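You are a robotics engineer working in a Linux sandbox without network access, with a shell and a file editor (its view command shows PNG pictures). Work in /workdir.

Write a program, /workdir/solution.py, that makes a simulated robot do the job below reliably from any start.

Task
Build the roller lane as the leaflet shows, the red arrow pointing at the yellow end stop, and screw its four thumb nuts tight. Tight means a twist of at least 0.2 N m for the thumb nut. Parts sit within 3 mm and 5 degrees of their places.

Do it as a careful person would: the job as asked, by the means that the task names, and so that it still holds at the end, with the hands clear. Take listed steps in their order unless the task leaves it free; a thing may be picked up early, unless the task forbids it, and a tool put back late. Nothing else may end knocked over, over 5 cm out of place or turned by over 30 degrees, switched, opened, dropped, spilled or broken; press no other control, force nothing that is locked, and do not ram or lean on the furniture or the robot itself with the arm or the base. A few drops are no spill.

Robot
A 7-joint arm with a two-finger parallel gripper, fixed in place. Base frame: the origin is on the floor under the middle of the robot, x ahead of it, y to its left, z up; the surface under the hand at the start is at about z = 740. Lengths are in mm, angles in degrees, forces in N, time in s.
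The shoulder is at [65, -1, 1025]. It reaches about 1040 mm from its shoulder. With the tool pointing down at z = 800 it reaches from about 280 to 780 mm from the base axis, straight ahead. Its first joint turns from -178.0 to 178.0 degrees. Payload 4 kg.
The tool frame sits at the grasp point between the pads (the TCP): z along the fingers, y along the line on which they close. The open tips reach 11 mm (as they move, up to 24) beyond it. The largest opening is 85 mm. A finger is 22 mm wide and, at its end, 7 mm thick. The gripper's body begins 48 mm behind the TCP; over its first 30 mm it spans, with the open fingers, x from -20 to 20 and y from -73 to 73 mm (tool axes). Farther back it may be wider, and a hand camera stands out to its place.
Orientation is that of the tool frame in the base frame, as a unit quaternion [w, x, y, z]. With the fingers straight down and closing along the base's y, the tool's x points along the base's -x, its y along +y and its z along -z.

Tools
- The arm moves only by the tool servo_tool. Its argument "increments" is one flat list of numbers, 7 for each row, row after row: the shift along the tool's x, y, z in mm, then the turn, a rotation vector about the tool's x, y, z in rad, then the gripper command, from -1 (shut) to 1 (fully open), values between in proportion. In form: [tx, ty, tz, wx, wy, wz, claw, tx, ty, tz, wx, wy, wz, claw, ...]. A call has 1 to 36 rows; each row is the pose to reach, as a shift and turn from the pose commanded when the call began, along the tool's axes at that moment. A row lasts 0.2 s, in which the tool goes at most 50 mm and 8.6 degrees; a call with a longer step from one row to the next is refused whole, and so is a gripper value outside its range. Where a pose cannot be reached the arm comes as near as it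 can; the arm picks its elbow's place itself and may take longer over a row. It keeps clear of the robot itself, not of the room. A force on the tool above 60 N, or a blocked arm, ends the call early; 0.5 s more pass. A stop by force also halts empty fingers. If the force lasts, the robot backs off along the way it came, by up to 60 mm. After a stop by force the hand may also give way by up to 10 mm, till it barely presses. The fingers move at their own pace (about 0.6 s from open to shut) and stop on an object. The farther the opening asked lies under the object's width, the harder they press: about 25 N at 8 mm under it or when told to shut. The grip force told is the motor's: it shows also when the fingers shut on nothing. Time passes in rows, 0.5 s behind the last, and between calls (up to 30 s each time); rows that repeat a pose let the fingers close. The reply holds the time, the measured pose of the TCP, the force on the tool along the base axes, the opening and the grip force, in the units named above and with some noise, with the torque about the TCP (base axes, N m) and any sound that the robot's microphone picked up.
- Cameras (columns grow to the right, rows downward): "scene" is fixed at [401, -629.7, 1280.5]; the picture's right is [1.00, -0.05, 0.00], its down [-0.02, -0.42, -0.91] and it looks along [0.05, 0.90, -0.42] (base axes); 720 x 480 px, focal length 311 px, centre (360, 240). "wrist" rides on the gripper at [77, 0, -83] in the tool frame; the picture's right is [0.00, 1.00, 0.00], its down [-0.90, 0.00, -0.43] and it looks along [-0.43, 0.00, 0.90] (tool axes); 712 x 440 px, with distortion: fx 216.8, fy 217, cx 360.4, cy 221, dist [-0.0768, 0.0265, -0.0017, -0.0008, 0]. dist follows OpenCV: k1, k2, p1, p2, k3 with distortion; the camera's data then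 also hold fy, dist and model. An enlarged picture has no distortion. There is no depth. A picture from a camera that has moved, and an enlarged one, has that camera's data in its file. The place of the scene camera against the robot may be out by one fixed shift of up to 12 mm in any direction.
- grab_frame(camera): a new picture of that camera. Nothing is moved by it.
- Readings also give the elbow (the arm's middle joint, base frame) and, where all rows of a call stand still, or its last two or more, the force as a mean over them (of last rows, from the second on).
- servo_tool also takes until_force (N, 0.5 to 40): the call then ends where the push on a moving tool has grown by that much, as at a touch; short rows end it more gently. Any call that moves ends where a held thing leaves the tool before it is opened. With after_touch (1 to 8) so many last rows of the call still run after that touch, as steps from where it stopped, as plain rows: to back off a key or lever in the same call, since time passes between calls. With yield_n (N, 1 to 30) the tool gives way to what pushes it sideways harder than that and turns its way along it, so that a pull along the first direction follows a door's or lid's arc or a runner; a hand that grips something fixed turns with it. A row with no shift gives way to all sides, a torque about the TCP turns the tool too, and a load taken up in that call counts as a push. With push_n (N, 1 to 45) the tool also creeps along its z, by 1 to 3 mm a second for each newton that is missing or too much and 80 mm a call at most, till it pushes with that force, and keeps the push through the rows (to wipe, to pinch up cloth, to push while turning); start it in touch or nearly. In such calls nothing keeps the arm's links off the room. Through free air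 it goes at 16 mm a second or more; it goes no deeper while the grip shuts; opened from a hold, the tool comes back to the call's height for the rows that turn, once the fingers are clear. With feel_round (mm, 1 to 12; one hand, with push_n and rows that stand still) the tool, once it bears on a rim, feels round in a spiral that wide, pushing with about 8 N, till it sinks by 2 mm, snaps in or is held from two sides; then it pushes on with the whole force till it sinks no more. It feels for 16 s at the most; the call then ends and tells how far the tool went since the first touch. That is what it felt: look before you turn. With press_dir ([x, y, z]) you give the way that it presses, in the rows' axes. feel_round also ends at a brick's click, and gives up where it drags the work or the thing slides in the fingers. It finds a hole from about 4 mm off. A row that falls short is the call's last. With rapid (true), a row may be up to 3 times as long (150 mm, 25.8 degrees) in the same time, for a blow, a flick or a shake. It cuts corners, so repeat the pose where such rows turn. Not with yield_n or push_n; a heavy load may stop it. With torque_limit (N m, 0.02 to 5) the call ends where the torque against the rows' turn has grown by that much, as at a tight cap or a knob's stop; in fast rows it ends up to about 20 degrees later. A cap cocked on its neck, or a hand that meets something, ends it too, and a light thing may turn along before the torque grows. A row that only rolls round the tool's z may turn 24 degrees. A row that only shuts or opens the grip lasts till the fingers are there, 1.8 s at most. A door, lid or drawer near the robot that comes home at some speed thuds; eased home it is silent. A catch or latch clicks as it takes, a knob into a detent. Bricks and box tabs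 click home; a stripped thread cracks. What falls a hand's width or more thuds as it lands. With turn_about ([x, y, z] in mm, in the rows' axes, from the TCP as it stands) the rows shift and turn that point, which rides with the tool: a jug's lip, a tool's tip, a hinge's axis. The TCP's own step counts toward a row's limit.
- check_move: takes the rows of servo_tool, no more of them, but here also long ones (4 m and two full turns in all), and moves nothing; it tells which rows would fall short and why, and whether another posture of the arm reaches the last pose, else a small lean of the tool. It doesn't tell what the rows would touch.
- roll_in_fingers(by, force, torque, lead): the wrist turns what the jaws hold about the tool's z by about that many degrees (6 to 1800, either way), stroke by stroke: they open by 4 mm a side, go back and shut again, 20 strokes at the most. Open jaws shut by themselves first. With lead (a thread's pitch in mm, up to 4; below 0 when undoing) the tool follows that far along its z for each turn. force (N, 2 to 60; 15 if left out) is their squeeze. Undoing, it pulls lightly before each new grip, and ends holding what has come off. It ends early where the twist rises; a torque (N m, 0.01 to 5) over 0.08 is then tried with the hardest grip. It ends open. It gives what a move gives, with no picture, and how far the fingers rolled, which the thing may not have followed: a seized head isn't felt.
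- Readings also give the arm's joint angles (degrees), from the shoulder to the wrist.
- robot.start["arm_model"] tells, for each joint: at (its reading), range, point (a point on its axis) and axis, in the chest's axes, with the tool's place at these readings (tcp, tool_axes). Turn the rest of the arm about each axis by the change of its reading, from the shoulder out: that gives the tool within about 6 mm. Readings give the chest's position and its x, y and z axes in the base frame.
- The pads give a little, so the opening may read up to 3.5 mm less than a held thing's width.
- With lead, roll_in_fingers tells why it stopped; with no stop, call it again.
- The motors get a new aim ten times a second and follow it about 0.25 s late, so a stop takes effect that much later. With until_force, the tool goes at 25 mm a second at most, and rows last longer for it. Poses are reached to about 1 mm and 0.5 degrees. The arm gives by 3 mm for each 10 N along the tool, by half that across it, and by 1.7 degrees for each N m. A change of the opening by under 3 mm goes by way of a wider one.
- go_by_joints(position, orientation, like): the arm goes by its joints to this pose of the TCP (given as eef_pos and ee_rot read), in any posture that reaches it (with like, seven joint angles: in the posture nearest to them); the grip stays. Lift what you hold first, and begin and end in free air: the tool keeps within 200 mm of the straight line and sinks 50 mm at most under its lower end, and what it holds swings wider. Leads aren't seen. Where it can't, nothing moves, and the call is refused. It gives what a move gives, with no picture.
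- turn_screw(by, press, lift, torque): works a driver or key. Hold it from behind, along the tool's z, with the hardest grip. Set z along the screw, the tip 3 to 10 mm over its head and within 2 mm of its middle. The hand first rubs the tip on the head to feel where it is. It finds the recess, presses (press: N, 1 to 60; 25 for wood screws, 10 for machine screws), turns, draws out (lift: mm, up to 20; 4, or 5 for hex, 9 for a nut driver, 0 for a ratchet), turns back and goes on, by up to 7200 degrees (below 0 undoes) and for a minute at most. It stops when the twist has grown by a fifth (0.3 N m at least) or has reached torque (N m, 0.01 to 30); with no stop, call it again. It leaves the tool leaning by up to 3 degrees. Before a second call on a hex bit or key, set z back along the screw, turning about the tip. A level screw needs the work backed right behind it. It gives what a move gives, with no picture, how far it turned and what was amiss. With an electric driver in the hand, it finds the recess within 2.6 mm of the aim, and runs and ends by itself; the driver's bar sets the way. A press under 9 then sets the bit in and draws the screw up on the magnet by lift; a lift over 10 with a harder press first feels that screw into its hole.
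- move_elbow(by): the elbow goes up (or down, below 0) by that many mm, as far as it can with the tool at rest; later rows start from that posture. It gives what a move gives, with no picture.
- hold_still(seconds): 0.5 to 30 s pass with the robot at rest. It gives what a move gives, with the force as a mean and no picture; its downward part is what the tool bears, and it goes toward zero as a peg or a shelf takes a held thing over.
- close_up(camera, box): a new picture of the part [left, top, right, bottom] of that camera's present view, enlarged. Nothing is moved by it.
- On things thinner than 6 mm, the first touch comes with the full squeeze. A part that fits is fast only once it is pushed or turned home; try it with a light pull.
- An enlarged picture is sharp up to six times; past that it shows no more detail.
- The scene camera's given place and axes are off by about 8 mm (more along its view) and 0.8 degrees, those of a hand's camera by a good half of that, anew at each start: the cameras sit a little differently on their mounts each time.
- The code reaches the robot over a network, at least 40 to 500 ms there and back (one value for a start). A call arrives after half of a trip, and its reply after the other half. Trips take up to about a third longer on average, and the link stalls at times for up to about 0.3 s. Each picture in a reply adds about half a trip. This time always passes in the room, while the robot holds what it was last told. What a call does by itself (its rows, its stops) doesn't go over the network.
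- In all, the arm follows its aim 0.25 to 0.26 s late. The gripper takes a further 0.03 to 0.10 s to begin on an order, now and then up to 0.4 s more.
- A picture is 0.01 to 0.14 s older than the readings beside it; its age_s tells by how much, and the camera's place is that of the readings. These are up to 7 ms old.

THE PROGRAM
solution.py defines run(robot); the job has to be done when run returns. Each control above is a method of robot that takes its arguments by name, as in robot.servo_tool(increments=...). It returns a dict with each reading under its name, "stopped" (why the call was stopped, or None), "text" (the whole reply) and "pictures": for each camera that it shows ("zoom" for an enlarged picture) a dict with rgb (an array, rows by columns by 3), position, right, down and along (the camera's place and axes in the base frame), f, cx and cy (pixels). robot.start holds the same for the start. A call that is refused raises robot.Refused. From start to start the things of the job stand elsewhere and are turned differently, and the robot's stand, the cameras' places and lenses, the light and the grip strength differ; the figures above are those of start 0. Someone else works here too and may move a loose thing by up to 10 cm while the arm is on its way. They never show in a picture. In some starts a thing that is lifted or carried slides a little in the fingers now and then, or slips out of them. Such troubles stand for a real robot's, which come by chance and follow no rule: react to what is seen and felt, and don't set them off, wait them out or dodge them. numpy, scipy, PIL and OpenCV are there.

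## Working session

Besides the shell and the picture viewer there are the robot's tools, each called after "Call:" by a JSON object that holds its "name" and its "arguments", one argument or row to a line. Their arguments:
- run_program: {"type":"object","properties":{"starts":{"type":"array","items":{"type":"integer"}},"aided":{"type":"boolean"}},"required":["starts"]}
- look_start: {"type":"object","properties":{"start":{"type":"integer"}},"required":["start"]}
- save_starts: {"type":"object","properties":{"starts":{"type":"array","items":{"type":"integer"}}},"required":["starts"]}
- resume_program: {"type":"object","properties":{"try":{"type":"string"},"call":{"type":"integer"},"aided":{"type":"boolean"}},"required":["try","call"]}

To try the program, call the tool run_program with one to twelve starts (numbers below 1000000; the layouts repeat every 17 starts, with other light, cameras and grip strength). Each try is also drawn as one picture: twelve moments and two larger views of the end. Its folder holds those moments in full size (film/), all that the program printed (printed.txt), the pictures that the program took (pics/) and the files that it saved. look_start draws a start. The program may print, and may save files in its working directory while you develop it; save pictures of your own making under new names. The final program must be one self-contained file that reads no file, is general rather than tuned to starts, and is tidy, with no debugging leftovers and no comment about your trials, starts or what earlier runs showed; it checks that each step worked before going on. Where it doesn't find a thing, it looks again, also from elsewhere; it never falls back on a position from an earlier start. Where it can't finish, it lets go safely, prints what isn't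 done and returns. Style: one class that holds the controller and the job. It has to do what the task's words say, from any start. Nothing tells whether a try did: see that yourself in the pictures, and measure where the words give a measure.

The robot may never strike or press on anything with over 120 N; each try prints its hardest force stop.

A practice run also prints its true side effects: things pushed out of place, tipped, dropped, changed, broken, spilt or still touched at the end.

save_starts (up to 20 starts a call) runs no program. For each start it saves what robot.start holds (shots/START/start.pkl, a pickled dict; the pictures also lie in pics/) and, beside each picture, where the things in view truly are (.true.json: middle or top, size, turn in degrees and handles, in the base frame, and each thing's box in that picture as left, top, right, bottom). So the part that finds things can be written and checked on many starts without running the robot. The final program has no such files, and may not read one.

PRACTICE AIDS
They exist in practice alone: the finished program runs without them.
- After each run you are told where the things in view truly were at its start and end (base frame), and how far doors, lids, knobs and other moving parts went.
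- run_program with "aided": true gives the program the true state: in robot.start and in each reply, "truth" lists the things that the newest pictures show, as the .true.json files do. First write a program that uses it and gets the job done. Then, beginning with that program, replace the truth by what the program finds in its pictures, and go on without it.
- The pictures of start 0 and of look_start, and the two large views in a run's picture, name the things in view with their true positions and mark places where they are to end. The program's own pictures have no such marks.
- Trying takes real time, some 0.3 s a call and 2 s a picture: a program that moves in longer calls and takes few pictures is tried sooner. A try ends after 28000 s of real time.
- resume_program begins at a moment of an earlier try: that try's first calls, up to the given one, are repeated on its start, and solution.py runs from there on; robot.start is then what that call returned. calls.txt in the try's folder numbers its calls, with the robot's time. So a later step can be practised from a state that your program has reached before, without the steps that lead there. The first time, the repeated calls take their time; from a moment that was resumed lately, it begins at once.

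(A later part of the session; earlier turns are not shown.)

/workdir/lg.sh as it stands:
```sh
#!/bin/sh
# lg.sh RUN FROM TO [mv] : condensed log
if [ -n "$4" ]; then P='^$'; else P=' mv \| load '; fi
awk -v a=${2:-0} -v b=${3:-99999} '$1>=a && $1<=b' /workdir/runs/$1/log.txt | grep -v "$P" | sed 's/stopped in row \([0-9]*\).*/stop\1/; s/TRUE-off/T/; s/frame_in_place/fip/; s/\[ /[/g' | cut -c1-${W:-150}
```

Call:
{"name": "run_program", "arguments": {
  "starts": [136,137,138,139,140,141,142,143,144,145],
  "aided": true
}}

```text
start 136: the program ran to its end; ended at 2517 s after 1164 calls; force stops 0; side effects: none; picture: runs/026_start136/film.png
truly, at the start (base frame, mm): lane frame middle [535.0, 310.0, 787.0], turned -62.0 degrees; steel roller middle [772.0, 110.0, 760.0], turned 43.0 degrees; steel roller middle [661.0, 8.0, 760.0], turned 43.0 degrees; brake roller middle [698.0, 42.0, 760.0], turned 43.0 degrees; steel roller middle [845.0, 177.0, 760.0], turned 43.0 degrees; steel roller middle [735.0, 76.0, 760.0], turned 43.0 degrees; brake roller middle [809.0, 144.0, 760.0], turned 43.0 degrees; end stop middle [97.0, 635.0, 775.0], turned 117.0 degrees; entry plate middle [880.0, -67.0, 759.0], turned -140.0 degrees; spacer middle [368.0, 161.0, 751.0], turned 170.0 degrees; spacer middle [207.0, 356.0, 751.0], turned 175.0 degrees; keeper strip middle [326.0, 510.0, 756.0], turned 41.0 degrees; guide rail middle [260.0, 585.0, 758.0], turned 41.0 degrees; spacer middle [467.0, 58.0, 751.0], turned -49.0 degrees; spacer middle [371.0, 213.0, 751.0], turned 6.0 degrees; keeper strip middle [294.0, 546.0, 756.0], turned 41.0 degrees
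truly, at the end (base frame, mm): lane frame middle [535.0, 310.0, 787.0], turned -62.0 degrees; steel roller middle [546.0, 290.0, 772.0], turned 118.0 degrees; steel roller middle [483.0, 413.0, 772.0], turned 118.0 degrees; brake roller middle [524.0, 330.0, 772.0], turned 118.0 degrees; steel roller middle [568.0, 248.0, 772.0], turned 118.0 degrees; steel roller middle [504.0, 372.0, 772.0], turned 118.0 degrees; brake roller middle [590.0, 209.0, 772.0], turned 117.0 degrees; end stop middle [612.0, 161.0, 780.0], turned 118.0 degrees; entry plate middle [458.0, 459.0, 764.0], turned -62.0 degrees; spacer middle [538.0, 473.0, 799.0], turned -166.0 degrees; keeper strip middle [604.0, 346.0, 784.0], turned 118.0 degrees; guide rail middle [605.0, 346.0, 816.0], turned 118.0 degrees; spacer middle [533.0, 147.0, 799.0], turned -81.0 degrees; spacer middle [671.0, 220.0, 799.0], turned 34.0 degrees; keeper strip middle [466.0, 274.0, 784.0], turned 118.0 degrees; guide rail middle [466.0, 274.0, 816.0], turned 118.0 degrees
115 the end stop slipped out of the fingers
176 the end stop slipped out of the fingers
388 the steel roller slipped out of the fingers
741 the keeper strip slipped out of the fingers
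913 the spacer slipped out of the fingers
1085 the hand was stopped on its way
2511 The lane is built and its four nuts are tight.

start 137: the program ran to its end; ended at 4328 s after 1970 calls; force stops 0; side effects: none; picture: runs/026_start137/film.png
truly, at the start (base frame, mm): lane frame middle [518.0, -65.0, 787.0], turned 88.0 degrees; steel roller middle [576.0, -391.0, 760.0], turned -15.0 degrees; steel roller middle [431.0, -353.0, 760.0], turned -15.0 degrees; brake roller middle [479.0, -366.0, 760.0], turned -15.0 degrees; steel roller middle [672.0, -416.0, 760.0], turned -15.0 degrees; steel roller middle [527.0, -379.0, 760.0], turned -15.0 degrees; brake roller middle [624.0, -404.0, 760.0], turned -15.0 degrees; end stop middle [428.0, 517.0, 775.0], turned 124.0 degrees; entry plate middle [528.0, -582.0, 759.0], turned 57.0 degrees; spacer middle [283.0, 63.0, 751.0], turned -82.0 degrees; spacer middle [280.0, -93.0, 751.0], turned 113.0 degrees; keeper strip middle [470.0, 180.0, 756.0], turned 3.0 degrees; guide rail middle [466.0, 280.0, 758.0], turned 3.0 degrees; spacer middle [393.0, 34.0, 751.0], turned -50.0 degrees; spacer middle [385.0, 76.0, 751.0], turned -116.0 degrees; keeper strip middle [468.0, 228.0, 756.0], turned 3.0 degrees
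truly, at the end (base frame, mm): lane frame middle [518.0, -65.0, 787.0], turned 88.0 degrees; steel roller middle [516.0, -41.0, 772.0], turned 88.0 degrees; steel roller middle [516.0, -180.0, 772.0], turned 88.0 degrees; brake roller middle [514.0, -89.0, 772.0], turned -92.0 degrees; steel roller middle [523.0, 3.0, 772.0], turned 88.0 degrees; steel roller middle [516.0, -134.0, 772.0], turned 88.0 degrees; brake roller middle [522.0, 50.0, 772.0], turned 88.0 degrees; end stop middle [525.0, 103.0, 780.0], turned 88.0 degrees; entry plate middle [512.0, -233.0, 764.0], turned 88.0 degrees; spacer middle [590.0, -210.0, 799.0], turned -144.0 degrees; spacer middle [504.0, -65.0, 756.0], turned -77.0 degrees; keeper strip middle [440.0, -63.0, 784.0], turned -92.0 degrees; guide rail middle [466.0, 280.0, 758.0], turned 3.0 degrees; spacer middle [445.0, 81.0, 799.0], turned -19.0 degrees; spacer middle [434.0, -205.0, 799.0], turned -149.0 degrees; keeper strip middle [597.0, -68.0, 784.0], turned -92.0 degrees
ngers did not get the spacer
1044 the fingers did not get the spacer
1089 the fingers did not get the spacer
1126 the fingers did not get the spacer
1195 the fingers did not get the spacer
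1234 the fingers did not get the spacer
1280 the fingers did not get the spacer
1322 the fingers did not get the spacer
1368 the fingers did not get the spacer
1408 the fingers did not get the spacer
1455 the fingers did not get the spacer
1496 the fingers did not get the spacer
1541 the fingers did not get the spacer
1580 the fingers did not get the spacer
1615 the fingers did not get the spacer
1658 the fingers did not get the spacer
1734 the fingers did not get the spacer
1778 the fingers did not get the spacer
1817 the fingers did not get the spacer
1861 the fingers did not get the spacer
1906 the fingers did not get the spacer
1945 the fingers did not get the spacer
1991 the fingers did not get the spacer
2035 the fingers did not get the spacer
2075 the fingers did not get the spacer
2116 the fingers did not get the spacer
2156 the fingers did not get the spacer
2200 the fingers did not get the spacer
2402 the fingers did not get the spacer
2643 the hand was stopped on its way
2660 the hand was stopped on its way
2772 the hand was stopped on its way
2786 the hand was stopped on its way
2875 the fingers did not get the spacer
2916 the fingers did not get the spacer
2956 the fingers did not get the spacer
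2997 the fingers did not get the spacer
3039 the fingers did not get the spacer
3083 the fingers did not get the spacer
3122 the fingers did not get the spacer
3163 the fingers did not get the spacer
3210 the fingers did not get the spacer
3258 the fingers did not get the spacer
3298 the fingers did not get the spacer
3338 the fingers did not get the spacer
3491 the fingers did not get the spacer
3531 the fingers did not get the spacer
3574 the fingers did not get the spacer
3613 the fingers did not get the spacer
3655 the fingers did not get the spacer
3695 the fingers did not get the spacer
3740 the fingers did not get the spacer
3784 the fingers did not get the spacer
3833 the fingers did not get the spacer
3874 the fingers did not get the spacer
3919 the fingers did not get the spacer
3958 the fingers did not get the spacer
4145 the hand was stopped on its way
4202 the hand was stopped on its way
4320 the hand was stopped on its way
4321 Stopped: the spacer could not be fitted. Not done: spacer, guide rail, guide rail, thumb nut, thumb nut, thumb nut, thumb nut.

start 138: the program ran to its end; ended at 2489 s after 1199 calls; force stops 0; side effects: none; picture: runs/026_start138/film.png
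truly, at the start (base frame, mm): lane frame middle [487.0, -184.0, 787.0], turned -82.0 degrees; steel roller middle [490.0, -518.0, 760.0], turned 1.0 degrees; steel roller middle [341.0, -521.0, 760.0], turned 1.0 degrees; brake roller middle [391.0, -520.0, 760.0], turned 1.0 degrees; steel roller middle [590.0, -517.0, 760.0], turned 1.0 degrees; steel roller middle [441.0, -519.0, 760.0], turned 1.0 degrees; brake roller middle [540.0, -518.0, 760.0], turned 1.0 degrees; end stop middle [469.0, 321.0, 775.0], turned -59.0 degrees; entry plate middle [363.0, -716.0, 759.0], turned 48.0 degrees; spacer middle [331.0, -199.0, 751.0], turned 0.0 degrees; spacer middle [314.0, 34.0, 751.0], turned 77.0 degrees; keeper strip middle [527.0, 72.0, 756.0], turned -2.0 degrees; guide rail middle [530.0, 172.0, 758.0], turned -2.0 degrees; spacer middle [344.0, 140.0, 751.0], turned -37.0 degrees; spacer middle [310.0, -64.0, 751.0], turned 69.0 degrees; keeper strip middle [529.0, 120.0, 756.0], turned -2.0 degrees
truly, at the end (base frame, mm): lane frame middle [487.0, -184.0, 787.0], turned -82.0 degrees; steel roller middle [491.0, -206.0, 772.0], turned 98.0 degrees; steel roller middle [471.0, -69.0, 772.0], turned 98.0 degrees; brake roller middle [483.0, -162.0, 772.0], turned 98.0 degrees; steel roller middle [498.0, -251.0, 772.0], turned 98.0 degrees; steel roller middle [477.0, -115.0, 772.0], turned 99.0 degrees; brake roller middle [504.0, -298.0, 772.0], turned 98.0 degrees; end stop middle [513.0, -349.0, 780.0], turned -81.0 degrees; entry plate middle [464.0, -17.0, 764.0], turned -81.0 degrees; spacer middle [586.0, -314.0, 799.0], turned -52.0 degrees; spacer middle [431.0, -337.0, 799.0], turned 26.0 degrees; keeper strip middle [564.0, -173.0,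 784.0], turned -82.0 degrees; guide rail middle [565.0, -172.0, 816.0], turned -82.0 degrees; spacer middle [543.0, -31.0, 799.0], turned -59.0 degrees; keeper strip middle [410.0, -195.0, 784.0], turned -81.0 degrees; guide rail middle [410.0, -196.0, 816.0], turned -82.0 degrees
155 the entry plate slipped out of the fingers
746 the steel roller slipped out of the fingers
2484 The lane is built and its four nuts are tight.

start 139: the program ran to its end; ended at 2754 s after 1354 calls; force stops 0; side effects: none; picture: runs/026_start139/film.png
truly, at the start (base frame, mm): lane frame middle [463.0, -170.0, 787.0], turned 89.0 degrees; steel roller middle [494.0, -490.0, 760.0], turned -7.0 degrees; steel roller middle [345.0, -471.0, 760.0], turned -7.0 degrees; brake roller middle [395.0, -478.0, 760.0], turned -7.0 degrees; steel roller middle [749.0, -464.0, 754.0], turned 20.0 degrees; steel roller middle [444.0, -484.0, 760.0], turned -7.0 degrees; brake roller middle [544.0, -496.0, 760.0], turned -7.0 degrees; end stop middle [381.0, 367.0, 775.0], turned 101.0 degrees; entry plate middle [569.0, -643.0, 759.0], turned -83.0 degrees; spacer middle [273.0, -45.0, 751.0], turned 64.0 degrees; spacer middle [320.0, 171.0, 751.0], turned 104.0 degrees; keeper strip middle [511.0, 115.0, 756.0], turned 6.0 degrees; guide rail middle [500.0, 215.0, 758.0], turned 6.0 degrees; spacer middle [303.0, -1.0, 751.0], turned -154.0 degrees; spacer middle [636.0, -58.0, 751.0], turned 77.0 degrees; keeper strip middle [506.0, 163.0, 756.0], turned 6.0 degrees
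truly, at the end (base frame, mm): lane frame middle [463.0, -170.0, 787.0], turned 88.0 degrees; steel roller middle [465.0, -147.0, 772.0], turned -92.0 degrees; steel roller middle [461.0, -284.0, 772.0], turned 88.0 degrees; brake roller middle [463.0, -193.0, 772.0], turned -91.0 degrees; steel roller middle [466.0, -101.0, 772.0], turned -92.0 degrees; steel roller middle [461.0, -238.0, 772.0], turned 88.0 degrees; brake roller middle [468.0, -55.0, 772.0], turned 88.0 degrees; end stop middle [469.0, -2.0, 780.0], turned 88.0 degrees; entry plate middle [459.0, -337.0, 764.0], turned -92.0 degrees; spacer middle [381.0, -311.0, 799.0], turned 42.0 degrees; keeper strip middle [386.0, -167.0, 784.0], turned -92.0 degrees; guide rail middle [385.0, -167.0, 816.0], turned -92.0 degrees; keeper strip middle [542.0, -172.0, 784.0], turned -92.0 degrees; guide rail middle [541.0, -173.0, 816.0], turned -92.0 degrees; thumb nut middle [389.0, -25.0, 830.0], turned -55.0 degrees; thumb nut middle [545.0, -29.0, 830.0], turned 147.0 degrees
169 the brake roller slipped out of the fingers
393 the steel roller slipped out of the fingers
838 the guide rail slipped out of the fingers
907 the guide rail is not where it was seen
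1000 the guide rail is not where it was seen
1070 the guide rail is not where it was seen
1199 the guide rail is not where it was seen
1269 the guide rail is not where it was seen
1358 the guide rail is not where it was seen
1435 the fingers did not get the guide rail
1699 the hand was stopped on its way
2749 The lane is built and its four nuts are tight.

start 140: the program ran to its end; ended at 5949 s after 2483 calls; force stops 1, the hardest at 67 N; side effects: none; picture: runs/026_start140/film.png
truly, at the start (base frame, mm): lane frame middle [463.0, 15.0, 787.0], turned -89.0 degrees; steel roller middle [565.0, -336.0, 760.0], turned -17.0 degrees; steel roller middle [422.0, -291.0, 760.0], turned -17.0 degrees; brake roller middle [470.0, -306.0, 760.0], turned -17.0 degrees; steel roller middle [661.0, -365.0, 760.0], turned -17.0 degrees; steel roller middle [518.0, -321.0, 760.0], turned -17.0 degrees; brake roller middle [613.0, -350.0, 760.0], turned -17.0 degrees; end stop middle [401.0, 476.0, 775.0], turned 75.0 degrees; entry plate middle [442.0, -503.0, 759.0], turned 88.0 degrees; spacer middle [589.0, -21.0, 751.0], turned 49.0 degrees; spacer middle [346.0, -136.0, 751.0], turned 16.0 degrees; keeper strip middle [481.0, 239.0, 756.0], turned 2.0 degrees; guide rail middle [478.0, 339.0, 758.0], turned 2.0 degrees; spacer middle [319.0, 152.0, 751.0], turned -139.0 degrees; spacer middle [306.0, 97.0, 751.0], turned -49.0 degrees; keeper strip middle [480.0, 287.0, 756.0], turned 2.0 degrees
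truly, at the end (base frame, mm): lane frame middle [465.0, 22.0, 787.0], turned -90.0 degrees; steel roller middle [463.0, 90.0, 772.0], turned 90.0 degrees; steel roller middle [464.0, 136.0, 772.0], turned 90.0 degrees; brake roller middle [466.0, 45.0, 772.0], turned 90.0 degrees; steel roller middle [464.0, -1.0, 772.0], turned 90.0 degrees; steel roller middle [479.0, -48.0, 776.0], turned -81.0 degrees; brake roller middle [468.0, -94.0, 772.0], turned -90.0 degrees; end stop middle [463.0, -144.0, 782.0], turned 90.0 degrees; entry plate middle [460.0, 188.0, 766.0], turned 90.0 degrees; spacer middle [589.0, -21.0, 751.0], turned 49.0 degrees; spacer middle [346.0, -136.0, 751.0], turned 16.0 degrees; keeper strip middle [481.0, 239.0, 756.0], turned 2.0 degrees; guide rail middle [478.0, 339.0, 758.0], turned 2.0 degrees; spacer middle [319.0, 152.0, 751.0], turned -139.0 degrees; spacer middle [306.0, 97.0, 751.0], turned -49.0 degrees; keeper strip middle [480.0, 287.0, 756.0], turned 2.0 degrees
teel roller
2283 the fingers did not get the steel roller
2605 the hand was stopped on its way
2693 the hand was stopped on its way
2731 the hand was stopped on its way
3049 the hand was stopped on its way
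3146 the hand was stopped on its way
3247 the fingers did not get the steel roller
3290 the fingers did not get the steel roller
3324 the fingers did not get the steel roller
3409 the fingers did not get the steel roller
3445 the hand was stopped on its way
3480 the fingers did not get the steel roller
3525 the fingers did not get the steel roller
3564 the fingers did not get the steel roller
3601 the fingers did not get the steel roller
3642 the fingers did not get the steel roller
3913 the fingers did not get the steel roller
3952 the fingers did not get the steel roller
4000 the fingers did not get the steel roller
4043 the fingers did not get the steel roller
4090 the fingers did not get the steel roller
4132 the fingers did not get the steel roller
4170 the fingers did not get the steel roller
4213 the fingers did not get the steel roller
4252 the fingers did not get the steel roller
4285 the fingers did not get the steel roller
4325 the fingers did not get the steel roller
4360 the fingers did not get the steel roller
4382 the hand was stopped on its way
4390 the hand was stopped on its way
4514 the hand was stopped on its way
4716 the hand was stopped on its way
4778 the fingers did not get the steel roller
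4821 the fingers did not get the steel roller
4857 the fingers did not get the steel roller
4891 the fingers did not get the steel roller
4928 the fingers did not get the steel roller
4961 the fingers did not get the steel roller
5240 the fingers did not get the steel roller
5273 the fingers did not get the steel roller
5310 the fingers did not get the steel roller
5344 the fingers did not get the steel roller
5379 the fingers did not get the steel roller
5413 the fingers did not get the steel roller
5449 the fingers did not get the steel roller
5486 the fingers did not get the steel roller
5523 the fingers did not get the steel roller
5559 the fingers did not get the steel roller
5596 the fingers did not get the steel roller
5631 the fingers did not get the steel roller
5843 the hand was stopped on its way
5896 the hand was stopped on its way
5937 Stopped: the steel roller could not be fitted. Not done: steel roller, keeper strip, keeper strip, spacer, spacer, spacer, spacer, guide rail, guide rail, thumb nut, thumb nut, thumb nut, thumb nut.

start 141: the program ran to its end; ended at 2247 s after 948 calls; force stops 0; side effects: none; picture: runs/026_start141/film.png
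truly, at the start (base frame, mm): lane frame middle [464.0, 252.0, 787.0], turned -45.0 degrees; steel roller middle [711.0, 66.0, 760.0], turned 57.0 degrees; steel roller middle [595.0, -130.0, 754.0], turned -134.0 degrees; brake roller middle [658.0, -19.0, 760.0], turned 57.0 degrees; steel roller middle [765.0, 150.0, 760.0], turned 57.0 degrees; steel roller middle [684.0, 24.0, 760.0], turned 57.0 degrees; brake roller middle [738.0, 108.0, 760.0], turned 57.0 degrees; end stop middle [159.0, 615.0, 775.0], turned -37.0 degrees; entry plate middle [894.0, -58.0, 759.0], turned -49.0 degrees; spacer middle [6.0, 512.0, 751.0], turned 104.0 degrees; spacer middle [514.0, 451.0, 751.0], turned 35.0 degrees; keeper strip middle [301.0, 444.0, 756.0], turned 45.0 degrees; guide rail middle [207.0, 485.0, 758.0], turned 44.0 degrees; spacer middle [549.0, 341.0, 751.0], turned -49.0 degrees; spacer middle [664.0, 258.0, 751.0], turned -157.0 degrees; keeper strip middle [267.0, 478.0, 756.0], turned 45.0 degrees
truly, at the end (base frame, mm): lane frame middle [470.0, 246.0, 787.0], turned -47.0 degrees; steel roller middle [423.0, 297.0, 772.0], turned 133.0 degrees; steel roller middle [391.0, 330.0, 772.0], turned -47.0 degrees; brake roller middle [455.0, 263.0, 772.0], turned 133.0 degrees; steel roller middle [486.0, 230.0, 772.0], turned 133.0 degrees; steel roller middle [519.0, 196.0, 772.0], turned -47.0 degrees; brake roller middle [550.0, 163.0, 772.0], turned 133.0 degrees; end stop middle [586.0, 126.0, 781.0], turned -47.0 degrees; entry plate middle [354.0, 368.0, 764.0], turned 133.0 degrees; spacer middle [429.0, 403.0, 799.0], turned 51.0 degrees; keeper strip middle [527.0, 300.0, 784.0], turned -47.0 degrees; guide rail middle [527.0, 300.0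, 816.0], turned -47.0 degrees; spacer middle [625.0, 195.0, 799.0], turned -124.0 degrees; keeper strip middle [413.0, 193.0, 784.0], turned -47.0 degrees; guide rail middle [414.0, 193.0, 816.0], turned -47.0 degrees; thumb nut middle [428.0, 403.0, 830.0], turned 49.0 degrees
360 the steel roller slipped out of the fingers
427 the fingers did not get the steel roller
471 the fingers did not get the steel roller
512 the fingers did not get the steel roller
557 the fingers did not get the steel roller
876 the steel roller slipped out of the fingers
1349 the fingers did not get the spacer
2240 Stopped: the thumb nut could not be fitted. Not done: thumb nut, thumb nut, thumb nut.

start 142: the program ran to its end; ended at 1924 s after 947 calls; force stops 0; side effects: none; picture: runs/026_start142/film.png
truly, at the start (base frame, mm): lane frame middle [477.0, 367.0, 787.0], turned -44.0 degrees; steel roller middle [705.0, 189.0, 760.0], turned 45.0 degrees; steel roller middle [598.0, 82.0, 760.0], turned 45.0 degrees; brake roller middle [634.0, 118.0, 760.0], turned 45.0 degrees; steel roller middle [775.0, 259.0, 760.0], turned 45.0 degrees; steel roller middle [669.0, 153.0, 760.0], turned 45.0 degrees; brake roller middle [740.0, 224.0, 760.0], turned 45.0 degrees; end stop middle [-1.0, 696.0, 775.0], turned -152.0 degrees; entry plate middle [868.0, 67.0, 759.0], turned -156.0 degrees; spacer middle [327.0, 274.0, 751.0], turned -121.0 degrees; spacer middle [374.0, 296.0, 751.0], turned 138.0 degrees; keeper strip middle [273.0, 583.0, 756.0], turned 44.0 degrees; guide rail middle [548.0, 498.0, 746.0], turned -46.0 degrees; spacer middle [240.0, 422.0, 751.0], turned 150.0 degrees; spacer middle [416.0, 664.0, 751.0], turned 107.0 degrees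; keeper strip middle [240.0, 618.0, 756.0], turned 44.0 degrees
truly, at the end (base frame, mm): lane frame middle [477.0, 368.0, 787.0], turned -44.0 degrees; steel roller middle [495.0, 353.0, 772.0], turned 136.0 degrees; steel roller middle [396.0, 449.0, 772.0], turned 136.0 degrees; brake roller middle [461.0, 385.0, 772.0], turned -44.0 degrees; steel roller middle [527.0, 319.0, 772.0], turned 136.0 degrees; steel roller middle [429.0, 416.0, 772.0], turned 135.0 degrees; brake roller middle [560.0, 288.0, 772.0], turned 135.0 degrees; end stop middle [596.0, 249.0, 780.0], turned 135.0 degrees; entry plate middle [359.0, 486.0, 764.0], turned -45.0 degrees; spacer middle [429.0, 523.0, 799.0], turned -104.0 degrees; keeper strip middle [533.0, 423.0, 784.0], turned -44.0 degrees; guide rail middle [532.0, 423.0, 816.0], turned -45.0 degrees; spacer middle [525.0, 211.0, 799.0], turned 2.0 degrees; keeper strip middle [423.0, 312.0, 784.0], turned -45.0 degrees; guide rail middle [423.0, 312.0, 816.0], turned -45.0 degrees; thumb nut middle [430.0, 523.0, 830.0], turned 1.0 degrees
193 the brake roller slipped out of the fingers
598 the keeper strip slipped out of the fingers
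1919 The lane is built and its four nuts are tight.

start 143: the program ran to its end; ended at 1769 s after 905 calls; force stops 0; side effects: none; picture: runs/026_start143/film.png
truly, at the start (base frame, mm): lane frame middle [391.0, 371.0, 787.0], turned -47.0 degrees; steel roller middle [625.0, 179.0, 760.0], turned 50.0 degrees; steel roller middle [529.0, 64.0, 760.0], turned 50.0 degrees; brake roller middle [561.0, 102.0, 760.0], turned 50.0 degrees; steel roller middle [689.0, 256.0, 760.0], turned 50.0 degrees; steel roller middle [593.0, 141.0, 760.0], turned 50.0 degrees; brake roller middle [657.0, 217.0, 760.0], turned 50.0 degrees; end stop middle [52.0, 741.0, 775.0], turned -67.0 degrees; entry plate middle [783.0, 65.0, 759.0], turned 59.0 degrees; spacer middle [164.0, 413.0, 751.0], turned -130.0 degrees; spacer middle [129.0, 437.0, 751.0], turned 132.0 degrees; keeper strip middle [213.0, 581.0, 756.0], turned 45.0 degrees; guide rail middle [142.0, 652.0, 758.0], turned 45.0 degrees; spacer middle [91.0, 453.0, 751.0], turned 47.0 degrees; spacer middle [343.0, 592.0, 751.0], turned 31.0 degrees; keeper strip middle [179.0, 615.0, 756.0], turned 45.0 degrees
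truly, at the end (base frame, mm): lane frame middle [391.0, 371.0, 787.0], turned -47.0 degrees; steel roller middle [439.0, 322.0, 772.0], turned 133.0 degrees; steel roller middle [313.0, 456.0, 772.0], turned 133.0 degrees; brake roller middle [376.0, 389.0, 772.0], turned 134.0 degrees; steel roller middle [345.0, 422.0, 772.0], turned 133.0 degrees; steel roller middle [408.0, 356.0, 772.0], turned 133.0 degrees; brake roller middle [471.0, 287.0, 772.0], turned 133.0 degrees; end stop middle [506.0, 250.0, 780.0], turned -47.0 degrees; entry plate middle [276.0, 494.0, 764.0], turned 133.0 degrees; spacer middle [546.0, 321.0, 799.0], turned 82.0 degrees; keeper strip middle [449.0, 425.0, 784.0], turned 133.0 degrees; guide rail middle [448.0, 425.0, 816.0], turned 133.0 degrees; spacer middle [350.0, 530.0, 799.0], turned 0.0 degrees; spacer middle [433.0, 214.0, 799.0], turned -15.0 degrees; keeper strip middle [335.0, 318.0, 784.0], turned 133.0 degrees; guide rail middle [335.0, 318.0, 816.0], turned 133.0 degrees
916 the thumb nut slipped out of the fingers
1764 The lane is built and its four nuts are tight.

start 144: the program ran to its end; ended at 15626 s after 5699 calls; force stops 75, the hardest at 86 N; side effects: none; picture: runs/026_start144/film.png
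truly, at the start (base frame, mm): lane frame middle [358.0, 332.0, 787.0], turned -45.0 degrees; steel roller middle [658.0, 78.0, 760.0], turned 46.0 degrees; steel roller middle [553.0, -29.0, 760.0], turned 46.0 degrees; brake roller middle [588.0, 6.0, 760.0], turned 46.0 degrees; steel roller middle [849.0, 225.0, 754.0], turned 56.0 degrees; steel roller middle [623.0, 42.0, 760.0], turned 46.0 degrees; brake roller middle [693.0, 113.0, 760.0], turned 46.0 degrees; end stop middle [0.0, 590.0, 775.0], turned -48.0 degrees; entry plate middle [733.0, -25.0, 759.0], turned 141.0 degrees; spacer middle [527.0, 441.0, 751.0], turned -36.0 degrees; spacer middle [140.0, 388.0, 751.0], turned -135.0 degrees; keeper strip middle [204.0, 507.0, 756.0], turned 46.0 degrees; guide rail middle [188.0, 646.0, 758.0], turned 37.0 degrees; spacer middle [528.0, 352.0, 751.0], turned 70.0 degrees; spacer middle [32.0, 476.0, 751.0], turned 55.0 degrees; keeper strip middle [169.0, 541.0, 756.0], turned 46.0 degrees
truly, at the end (base frame, mm): lane frame middle [359.0, 319.0, 787.0], turned -47.0 degrees; steel roller middle [375.0, 303.0, 772.0], turned 133.0 degrees; steel roller middle [279.0, 402.0, 772.0], turned 133.0 degrees; brake roller middle [344.0, 336.0, 772.0], turned 133.0 degrees; steel roller middle [408.0, 271.0, 772.0], turned -47.0 degrees; steel roller middle [310.0, 368.0, 772.0], turned 133.0 degrees; brake roller middle [436.0, 234.0, 772.0], turned -47.0 degrees; end stop middle [483.0, 192.0, 780.0], turned -39.0 degrees; entry plate middle [243.0, 442.0, 764.0], turned 133.0 degrees; spacer middle [402.0, 162.0, 799.0], turned -71.0 degrees; spacer middle [317.0, 477.0, 799.0], turned -122.0 degrees; keeper strip middle [416.0, 373.0, 784.0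], turned 133.0 degrees; guide rail middle [416.0, 373.0, 816.0], turned 133.0 degrees; spacer middle [204.0, 370.0, 799.0], turned 114.0 degrees; spacer middle [515.0, 269.0, 799.0], turned 37.0 degrees; keeper strip middle [302.0, 265.0, 784.0], turned 133.0 degrees
12825 the thumb nut slipped out of the fingers
12866 the thumb nut slipped out of the fingers
12908 the thumb nut slipped out of the fingers
12951 the thumb nut slipped out of the fingers
12992 the thumb nut slipped out of the fingers
13034 the hand was stopped on its way
13079 the fingers did not get the thumb nut
13129 the fingers did not get the thumb nut
13174 the fingers did not get the thumb nut
13221 the fingers did not get the thumb nut
13262 the hand was stopped on its way
13354 the hand was stopped on its way
13394 the hand was stopped on its way
13432 the hand was stopped on its way
13471 the hand was stopped on its way
13510 the hand was stopped on its way
13550 the hand was stopped on its way
13592 the fingers did not get the thumb nut
13636 the fingers did not get the thumb nut
13676 the hand was stopped on its way
13719 the fingers did not get the thumb nut
13765 the hand was stopped on its way
13807 the hand was stopped on its way
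13843 the hand was stopped on its way
13880 the hand was stopped on its way
13919 the hand was stopped on its way
13956 the hand was stopped on its way
13993 the hand was stopped on its way
14030 the hand was stopped on its way
14068 the hand was stopped on its way
14112 the fingers did not get the thumb nut
14150 the hand was stopped on its way
14187 the hand was stopped on its way
14223 the hand was stopped on its way
14268 the hand was stopped on its way
14391 the fingers did not get the thumb nut
14430 the hand was stopped on its way
14466 the hand was stopped on its way
14506 the hand was stopped on its way
14551 the fingers did not get the thumb nut
14592 the hand was stopped on its way
14633 the hand was stopped on its way
14670 the hand was stopped on its way
14710 the hand was stopped on its way
14745 the hand was stopped on its way
14784 the hand was stopped on its way
14822 the hand was stopped on its way
14868 the fingers did not get the thumb nut
14908 the hand was stopped on its way
14953 the hand was stopped on its way
14991 the hand was stopped on its way
15033 the hand was stopped on its way
15071 the hand was stopped on its way
15110 the hand was stopped on its way
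15147 the hand was stopped on its way
15186 the hand was stopped on its way
15226 the hand was stopped on its way
15264 the hand was stopped on its way
15305 the hand was stopped on its way
15451 the hand was stopped on its way
15510 the hand was stopped on its way
15619 Stopped: the thumb nut could not be fitted. Not done: thumb nut.

start 145: the program ran to its end; ended at 1721 s after 900 calls; force stops 0; side effects: none; picture: runs/026_start145/film.png
truly, at the start (base frame, mm): lane frame middle [481.0, -151.0, 787.0], turned -88.0 degrees; steel roller middle [557.0, -496.0, 760.0], turned 4.0 degrees; steel roller middle [408.0, -506.0, 760.0], turned 4.0 degrees; brake roller middle [458.0, -503.0, 760.0], turned 4.0 degrees; steel roller middle [657.0, -489.0, 760.0], turned 4.0 degrees; steel roller middle [507.0, -499.0, 760.0], turned 4.0 degrees; brake roller middle [607.0, -492.0, 760.0], turned 4.0 degrees; end stop middle [531.0, 379.0, 775.0], turned -76.0 degrees; entry plate middle [323.0, -647.0, 759.0], turned 6.0 degrees; spacer middle [606.0, -109.0, 751.0], turned 150.0 degrees; spacer middle [342.0, 21.0, 751.0], turned 84.0 degrees; keeper strip middle [490.0, 125.0, 756.0], turned 3.0 degrees; guide rail middle [484.0, 225.0, 758.0], turned 3.0 degrees; spacer middle [395.0, 63.0, 751.0], turned 16.0 degrees; spacer middle [284.0, -163.0, 751.0], turned -118.0 degrees; keeper strip middle [487.0, 173.0, 756.0], turned 3.0 degrees
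truly, at the end (base frame, mm): lane frame middle [481.0, -151.0, 787.0], turned -88.0 degrees; steel roller middle [484.0, -174.0, 772.0], turned 92.0 degrees; steel roller middle [478.0, -36.0, 772.0], turned 92.0 degrees; brake roller middle [481.0, -129.0, 772.0], turned 92.0 degrees; steel roller middle [485.0, -220.0, 772.0], turned 92.0 degrees; steel roller middle [480.0, -82.0, 772.0], turned 92.0 degrees; brake roller middle [487.0, -267.0, 772.0], turned 92.0 degrees; end stop middle [488.0, -319.0, 780.0], turned -88.0 degrees; entry plate middle [475.0, 16.0, 764.0], turned 92.0 degrees; keeper strip middle [559.0, -149.0, 784.0], turned -88.0 degrees; guide rail middle [560.0, -148.0, 816.0], turned -88.0 degrees; spacer middle [565.0, -291.0, 799.0], turned -42.0 degrees; spacer middle [554.0, -5.0, 799.0], turned -65.0 degrees; keeper strip middle [404.0, -155.0, 784.0], turned -88.0 degrees; guide rail middle [404.0, -155.0, 816.0], turned -88.0 degrees; thumb nut middle [409.0, -297.0, 830.0], turned 85.0 degrees
469 the fingers did not get the spacer
562 the spacer slipped out of the fingers
716 the guide rail slipped out of the fingers
1717 The lane is built and its four nuts are tight.
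```

```bash
cd /workdir; for s in 136 137 138 139 140 141 142 143 144 145; do echo "== $s $(grep -h 'slips' runs/026_start$s/log.txt | cut -c1-60) $(grep -h 'DROP' runs/026_start$s/log.txt | cut -d' ' -f1,3,4 | paste -s) | $(grep -h END runs/026_start$s/log.txt)"; done; f(){ echo == $1; W=${5:-130} ./lg.sh 026_start$1 $2 $3 | grep -v "NEWPOS\|swing\|locate\|servo_tool stop\| plan " | head -${4:-14}; }; f 141 1690 2250 30; grep -h "NEWPOS lane\|measure_frame" runs/026_start141/log.txt runs/026_start144/log.txt runs/026_start140/log.txt | cut -c1-130 | head -24
```

```text
== 136 0 slips {11: 8, 4: 4, 9: 1} 383 steel roller	738 keeper strip	907 spacer [] | 2517 END 1164 240 cpu 231
== 137 0 slips {19: 5, 16: 21, 13: 13} 606 spacer [] | 4328 END 1970 241 cpu 775
== 138 0 slips {1: 5, 10: 18, 4: 4} 148 entry plate	740 steel roller | 2489 END 1199 264 cpu 211
== 139 0 slips {15: 7, 2: 16, 6: 14} 163 brake roller	388 steel roller	833 guide rail | 2754 END 1354 244 cpu 253
== 140 0 slips {1: 24, 5: 18, 7: 19} 179 entry plate	428 steel roller | 5949 END 2483 201 cpu 1231
== 141 0 slips {7: 17, 17: 24, 5: 17} 353 steel roller	870 steel roller | 2247 END 948 446 cpu 197
== 142 0 slips {9: 0, 2: 11, 8: 25} 187 brake roller	596 keeper strip | 1924 END 947 243 cpu 87
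== 143 0 slips {16: 22, 10: 22, 17: 11} 911 thumb nut | 1769 END 905 234 cpu 98
== 144 0 slips {9: 2, 17: 16, 12: 25} 443 keeper strip	1026 thumb nut | 15626 END 5699 262 cpu 4106
== 145 0 slips {11: 1, 17: 22, 13: 21} 559 spacer [] | 1721 END 900 257 cpu 97
== 141
1699 measure_frame 762 0.66 [-0.2 0.5 -0. ] [470.5 246.2 -46.6] ([469.0, 245.0, 787.0], -47.0)
1699 PICK thumb nut call 762
1721 fip 773 True 0.68 [-0.5 0. 0.1]
1724 hold 775 0.69 w 26.5
1732 jiggle 8.7 1.3
1743 lowered [6.] [-0.8 0.7 4.7 0. 0.3 0.1] 14s
1925 ! roll_in_fingers the twist at the wrist rose to the torque asked for []
1942 tighten 0.3 True [(31.0, 2)]
1957 tighten 0.4 False [(45.0, 1)]
1959 screwed True [220, 220, 220, 220, 220, 220, 220, 220, 220, 218, 10]
1959 PICK thumb nut call 857
1978 fip 867 True 0.65 [-0.5 0.4 -0.2]
1980 hold 869 0.73 w 27.0
1989 jiggle 9.1 1.3
1999 lowered [6.] [-0.4 -1.4 4.2 -0.3 -0. -0.1] 14s
2238 tighten 0.3 False [(360.0, 5)]
2240 screwed False [220, 220, 220, 220, 220, 220, 220, 220, 220, 207, 8]
2240 PRINT Stopped: the thumb nut could not be fitted. Not done: thumb nut, thumb nut, thumb nut.
2247 END 948 446 cpu 197
477 NEWPOS lane frame [469. 245. 787.] -47.0 tilt 0
794 measure_frame 338 0.66 [ 8.4 -0.4 -1.6] [470.2 245.9 -46.6] ([469.0, 245.0, 787.0], -47.0)
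1169 measure_frame 494 0.67 [ 0.2 -0. -0. ] [470.3 245.7 -46.6] ([469.0, 245.0, 787.0], -47.0)
1208 measure_frame 513 0.62 [0. 0.2 0. ] [470.4 245.8 -46.6] ([469.0, 245.0, 787.0], -47.0)
1325 measure_frame 572 0.65 [-0. -0.1 -0. ] [470.3 245.8 -46.6] ([469.0, 245.0, 787.0], -47.0)
1699 measure_frame 762 0.66 [-0.2 0.5 -0. ] [470.5 246.2 -46.6] ([469.0, 245.0, 787.0], -47.0)
380 measure_frame 227 0.70 [0.2 0.4 0.1] [358.6 331.9 -44.8] ([358.0, 332.0, 787.0], -45.0)
553 measure_frame 321 0.69 [0.1 0.1 0. ] [358.7 331.9 -44.8] ([358.0, 332.0, 787.0], -45.0)
790 measure_frame 478 0.72 [-0. 0.5 -0.1] [359.1 332.3 -44.8] ([358.0, 332.0, 787.0], -45.0)
5218 NEWPOS lane frame [358. 328. 787.] -46.0 tilt 0
7934 measure_frame 3020 0.63 [ 2. -3.2 -0.7] [358.2 328.5 -45.5] ([358.0, 328.0, 787.0], -46.0)
10316 NEWPOS lane frame [354. 326. 787.] -47.0 tilt 0
10840 NEWPOS lane frame [354. 322. 787.] -48.0 tilt 0
13183 NEWPOS lane frame [359. 319. 787.] -47.0 tilt 0
504 NEWPOS lane frame [463. 8. 787.] -90.0 tilt 0
2246 NEWPOS lane frame [464. 21. 787.] -90.0 tilt 0
2801 measure_frame 1156 0.60 [-4.4 1.5 -0.6] [464.5 19.9 -89.9] ([464.0, 21.0, 787.0], -90.0)
```

```bash
cd /workdir; ls; wc -l vis.py job.py; cat mk.sh; cat lg.sh
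```

```text
a1.py
a2.py
a3.py
a4.py
a5.py
a6.py
a7.py
a8.py
a9.py
b1.py
b2.py
b3.py
b4.py
b4_0.pkl
b4_1.pkl
b4_x.pkl
b4p.py
b5.py
b6.py
b7.py
cache
cal0.py
cal4.npy
cal4b.pkl
cal8.pkl
col.py
dbg.py
drops.py
exp1.py
exp2.py
exp3.py
exp4.py
exp5.py
exp6.py
exp7.py
inj.py
job.py
job_v1.py
job_v2.py
job_v3.py
job_v4.py
job_v5.py
lane.py
lg.sh
m1.py
meas.py
meas2.py
mk.sh
mo.py
mock.py
mont.py
pics
pk.py
prof
res.py
runs
shots
sk.py
sk2.py
sk3.py
sk4.py
sk5.py
solution.py
start0
t1.py
t2.py
t3.py
t4.py
t5.py
t6.py
tab.py
tab.txt
vis.py
vis_v2.py
vis_v3.py
vis_v4.py
vis_v5.py
vt.py
xlib.py
  788 vis.py
  832 job.py
 1620 total
#!/bin/sh
cd /workdir; cat vis.py job.py > lane.py
if [ "$1" = clean ]; then cp lane.py solution.py; else cat lane.py dbg.py > solution.py; fi
python -m pyflakes lane.py 2>/dev/null; python -c "import ast;ast.parse(open('solution.py').read())"
#!/bin/sh
# lg.sh RUN FROM TO [mv] : condensed log
if [ -n "$4" ]; then P='^$'; else P=' mv \| load '; fi
awk -v a=${2:-0} -v b=${3:-99999} '$1>=a && $1<=b' /workdir/runs/$1/log.txt | grep -v "$P" | sed 's/stopped in row \([0-9]*\).*/stop\1/; s/TRUE-off/T/; s/frame_in_place/fip/; s/\[ /[/g' | cut -c1-${W:-150}
```

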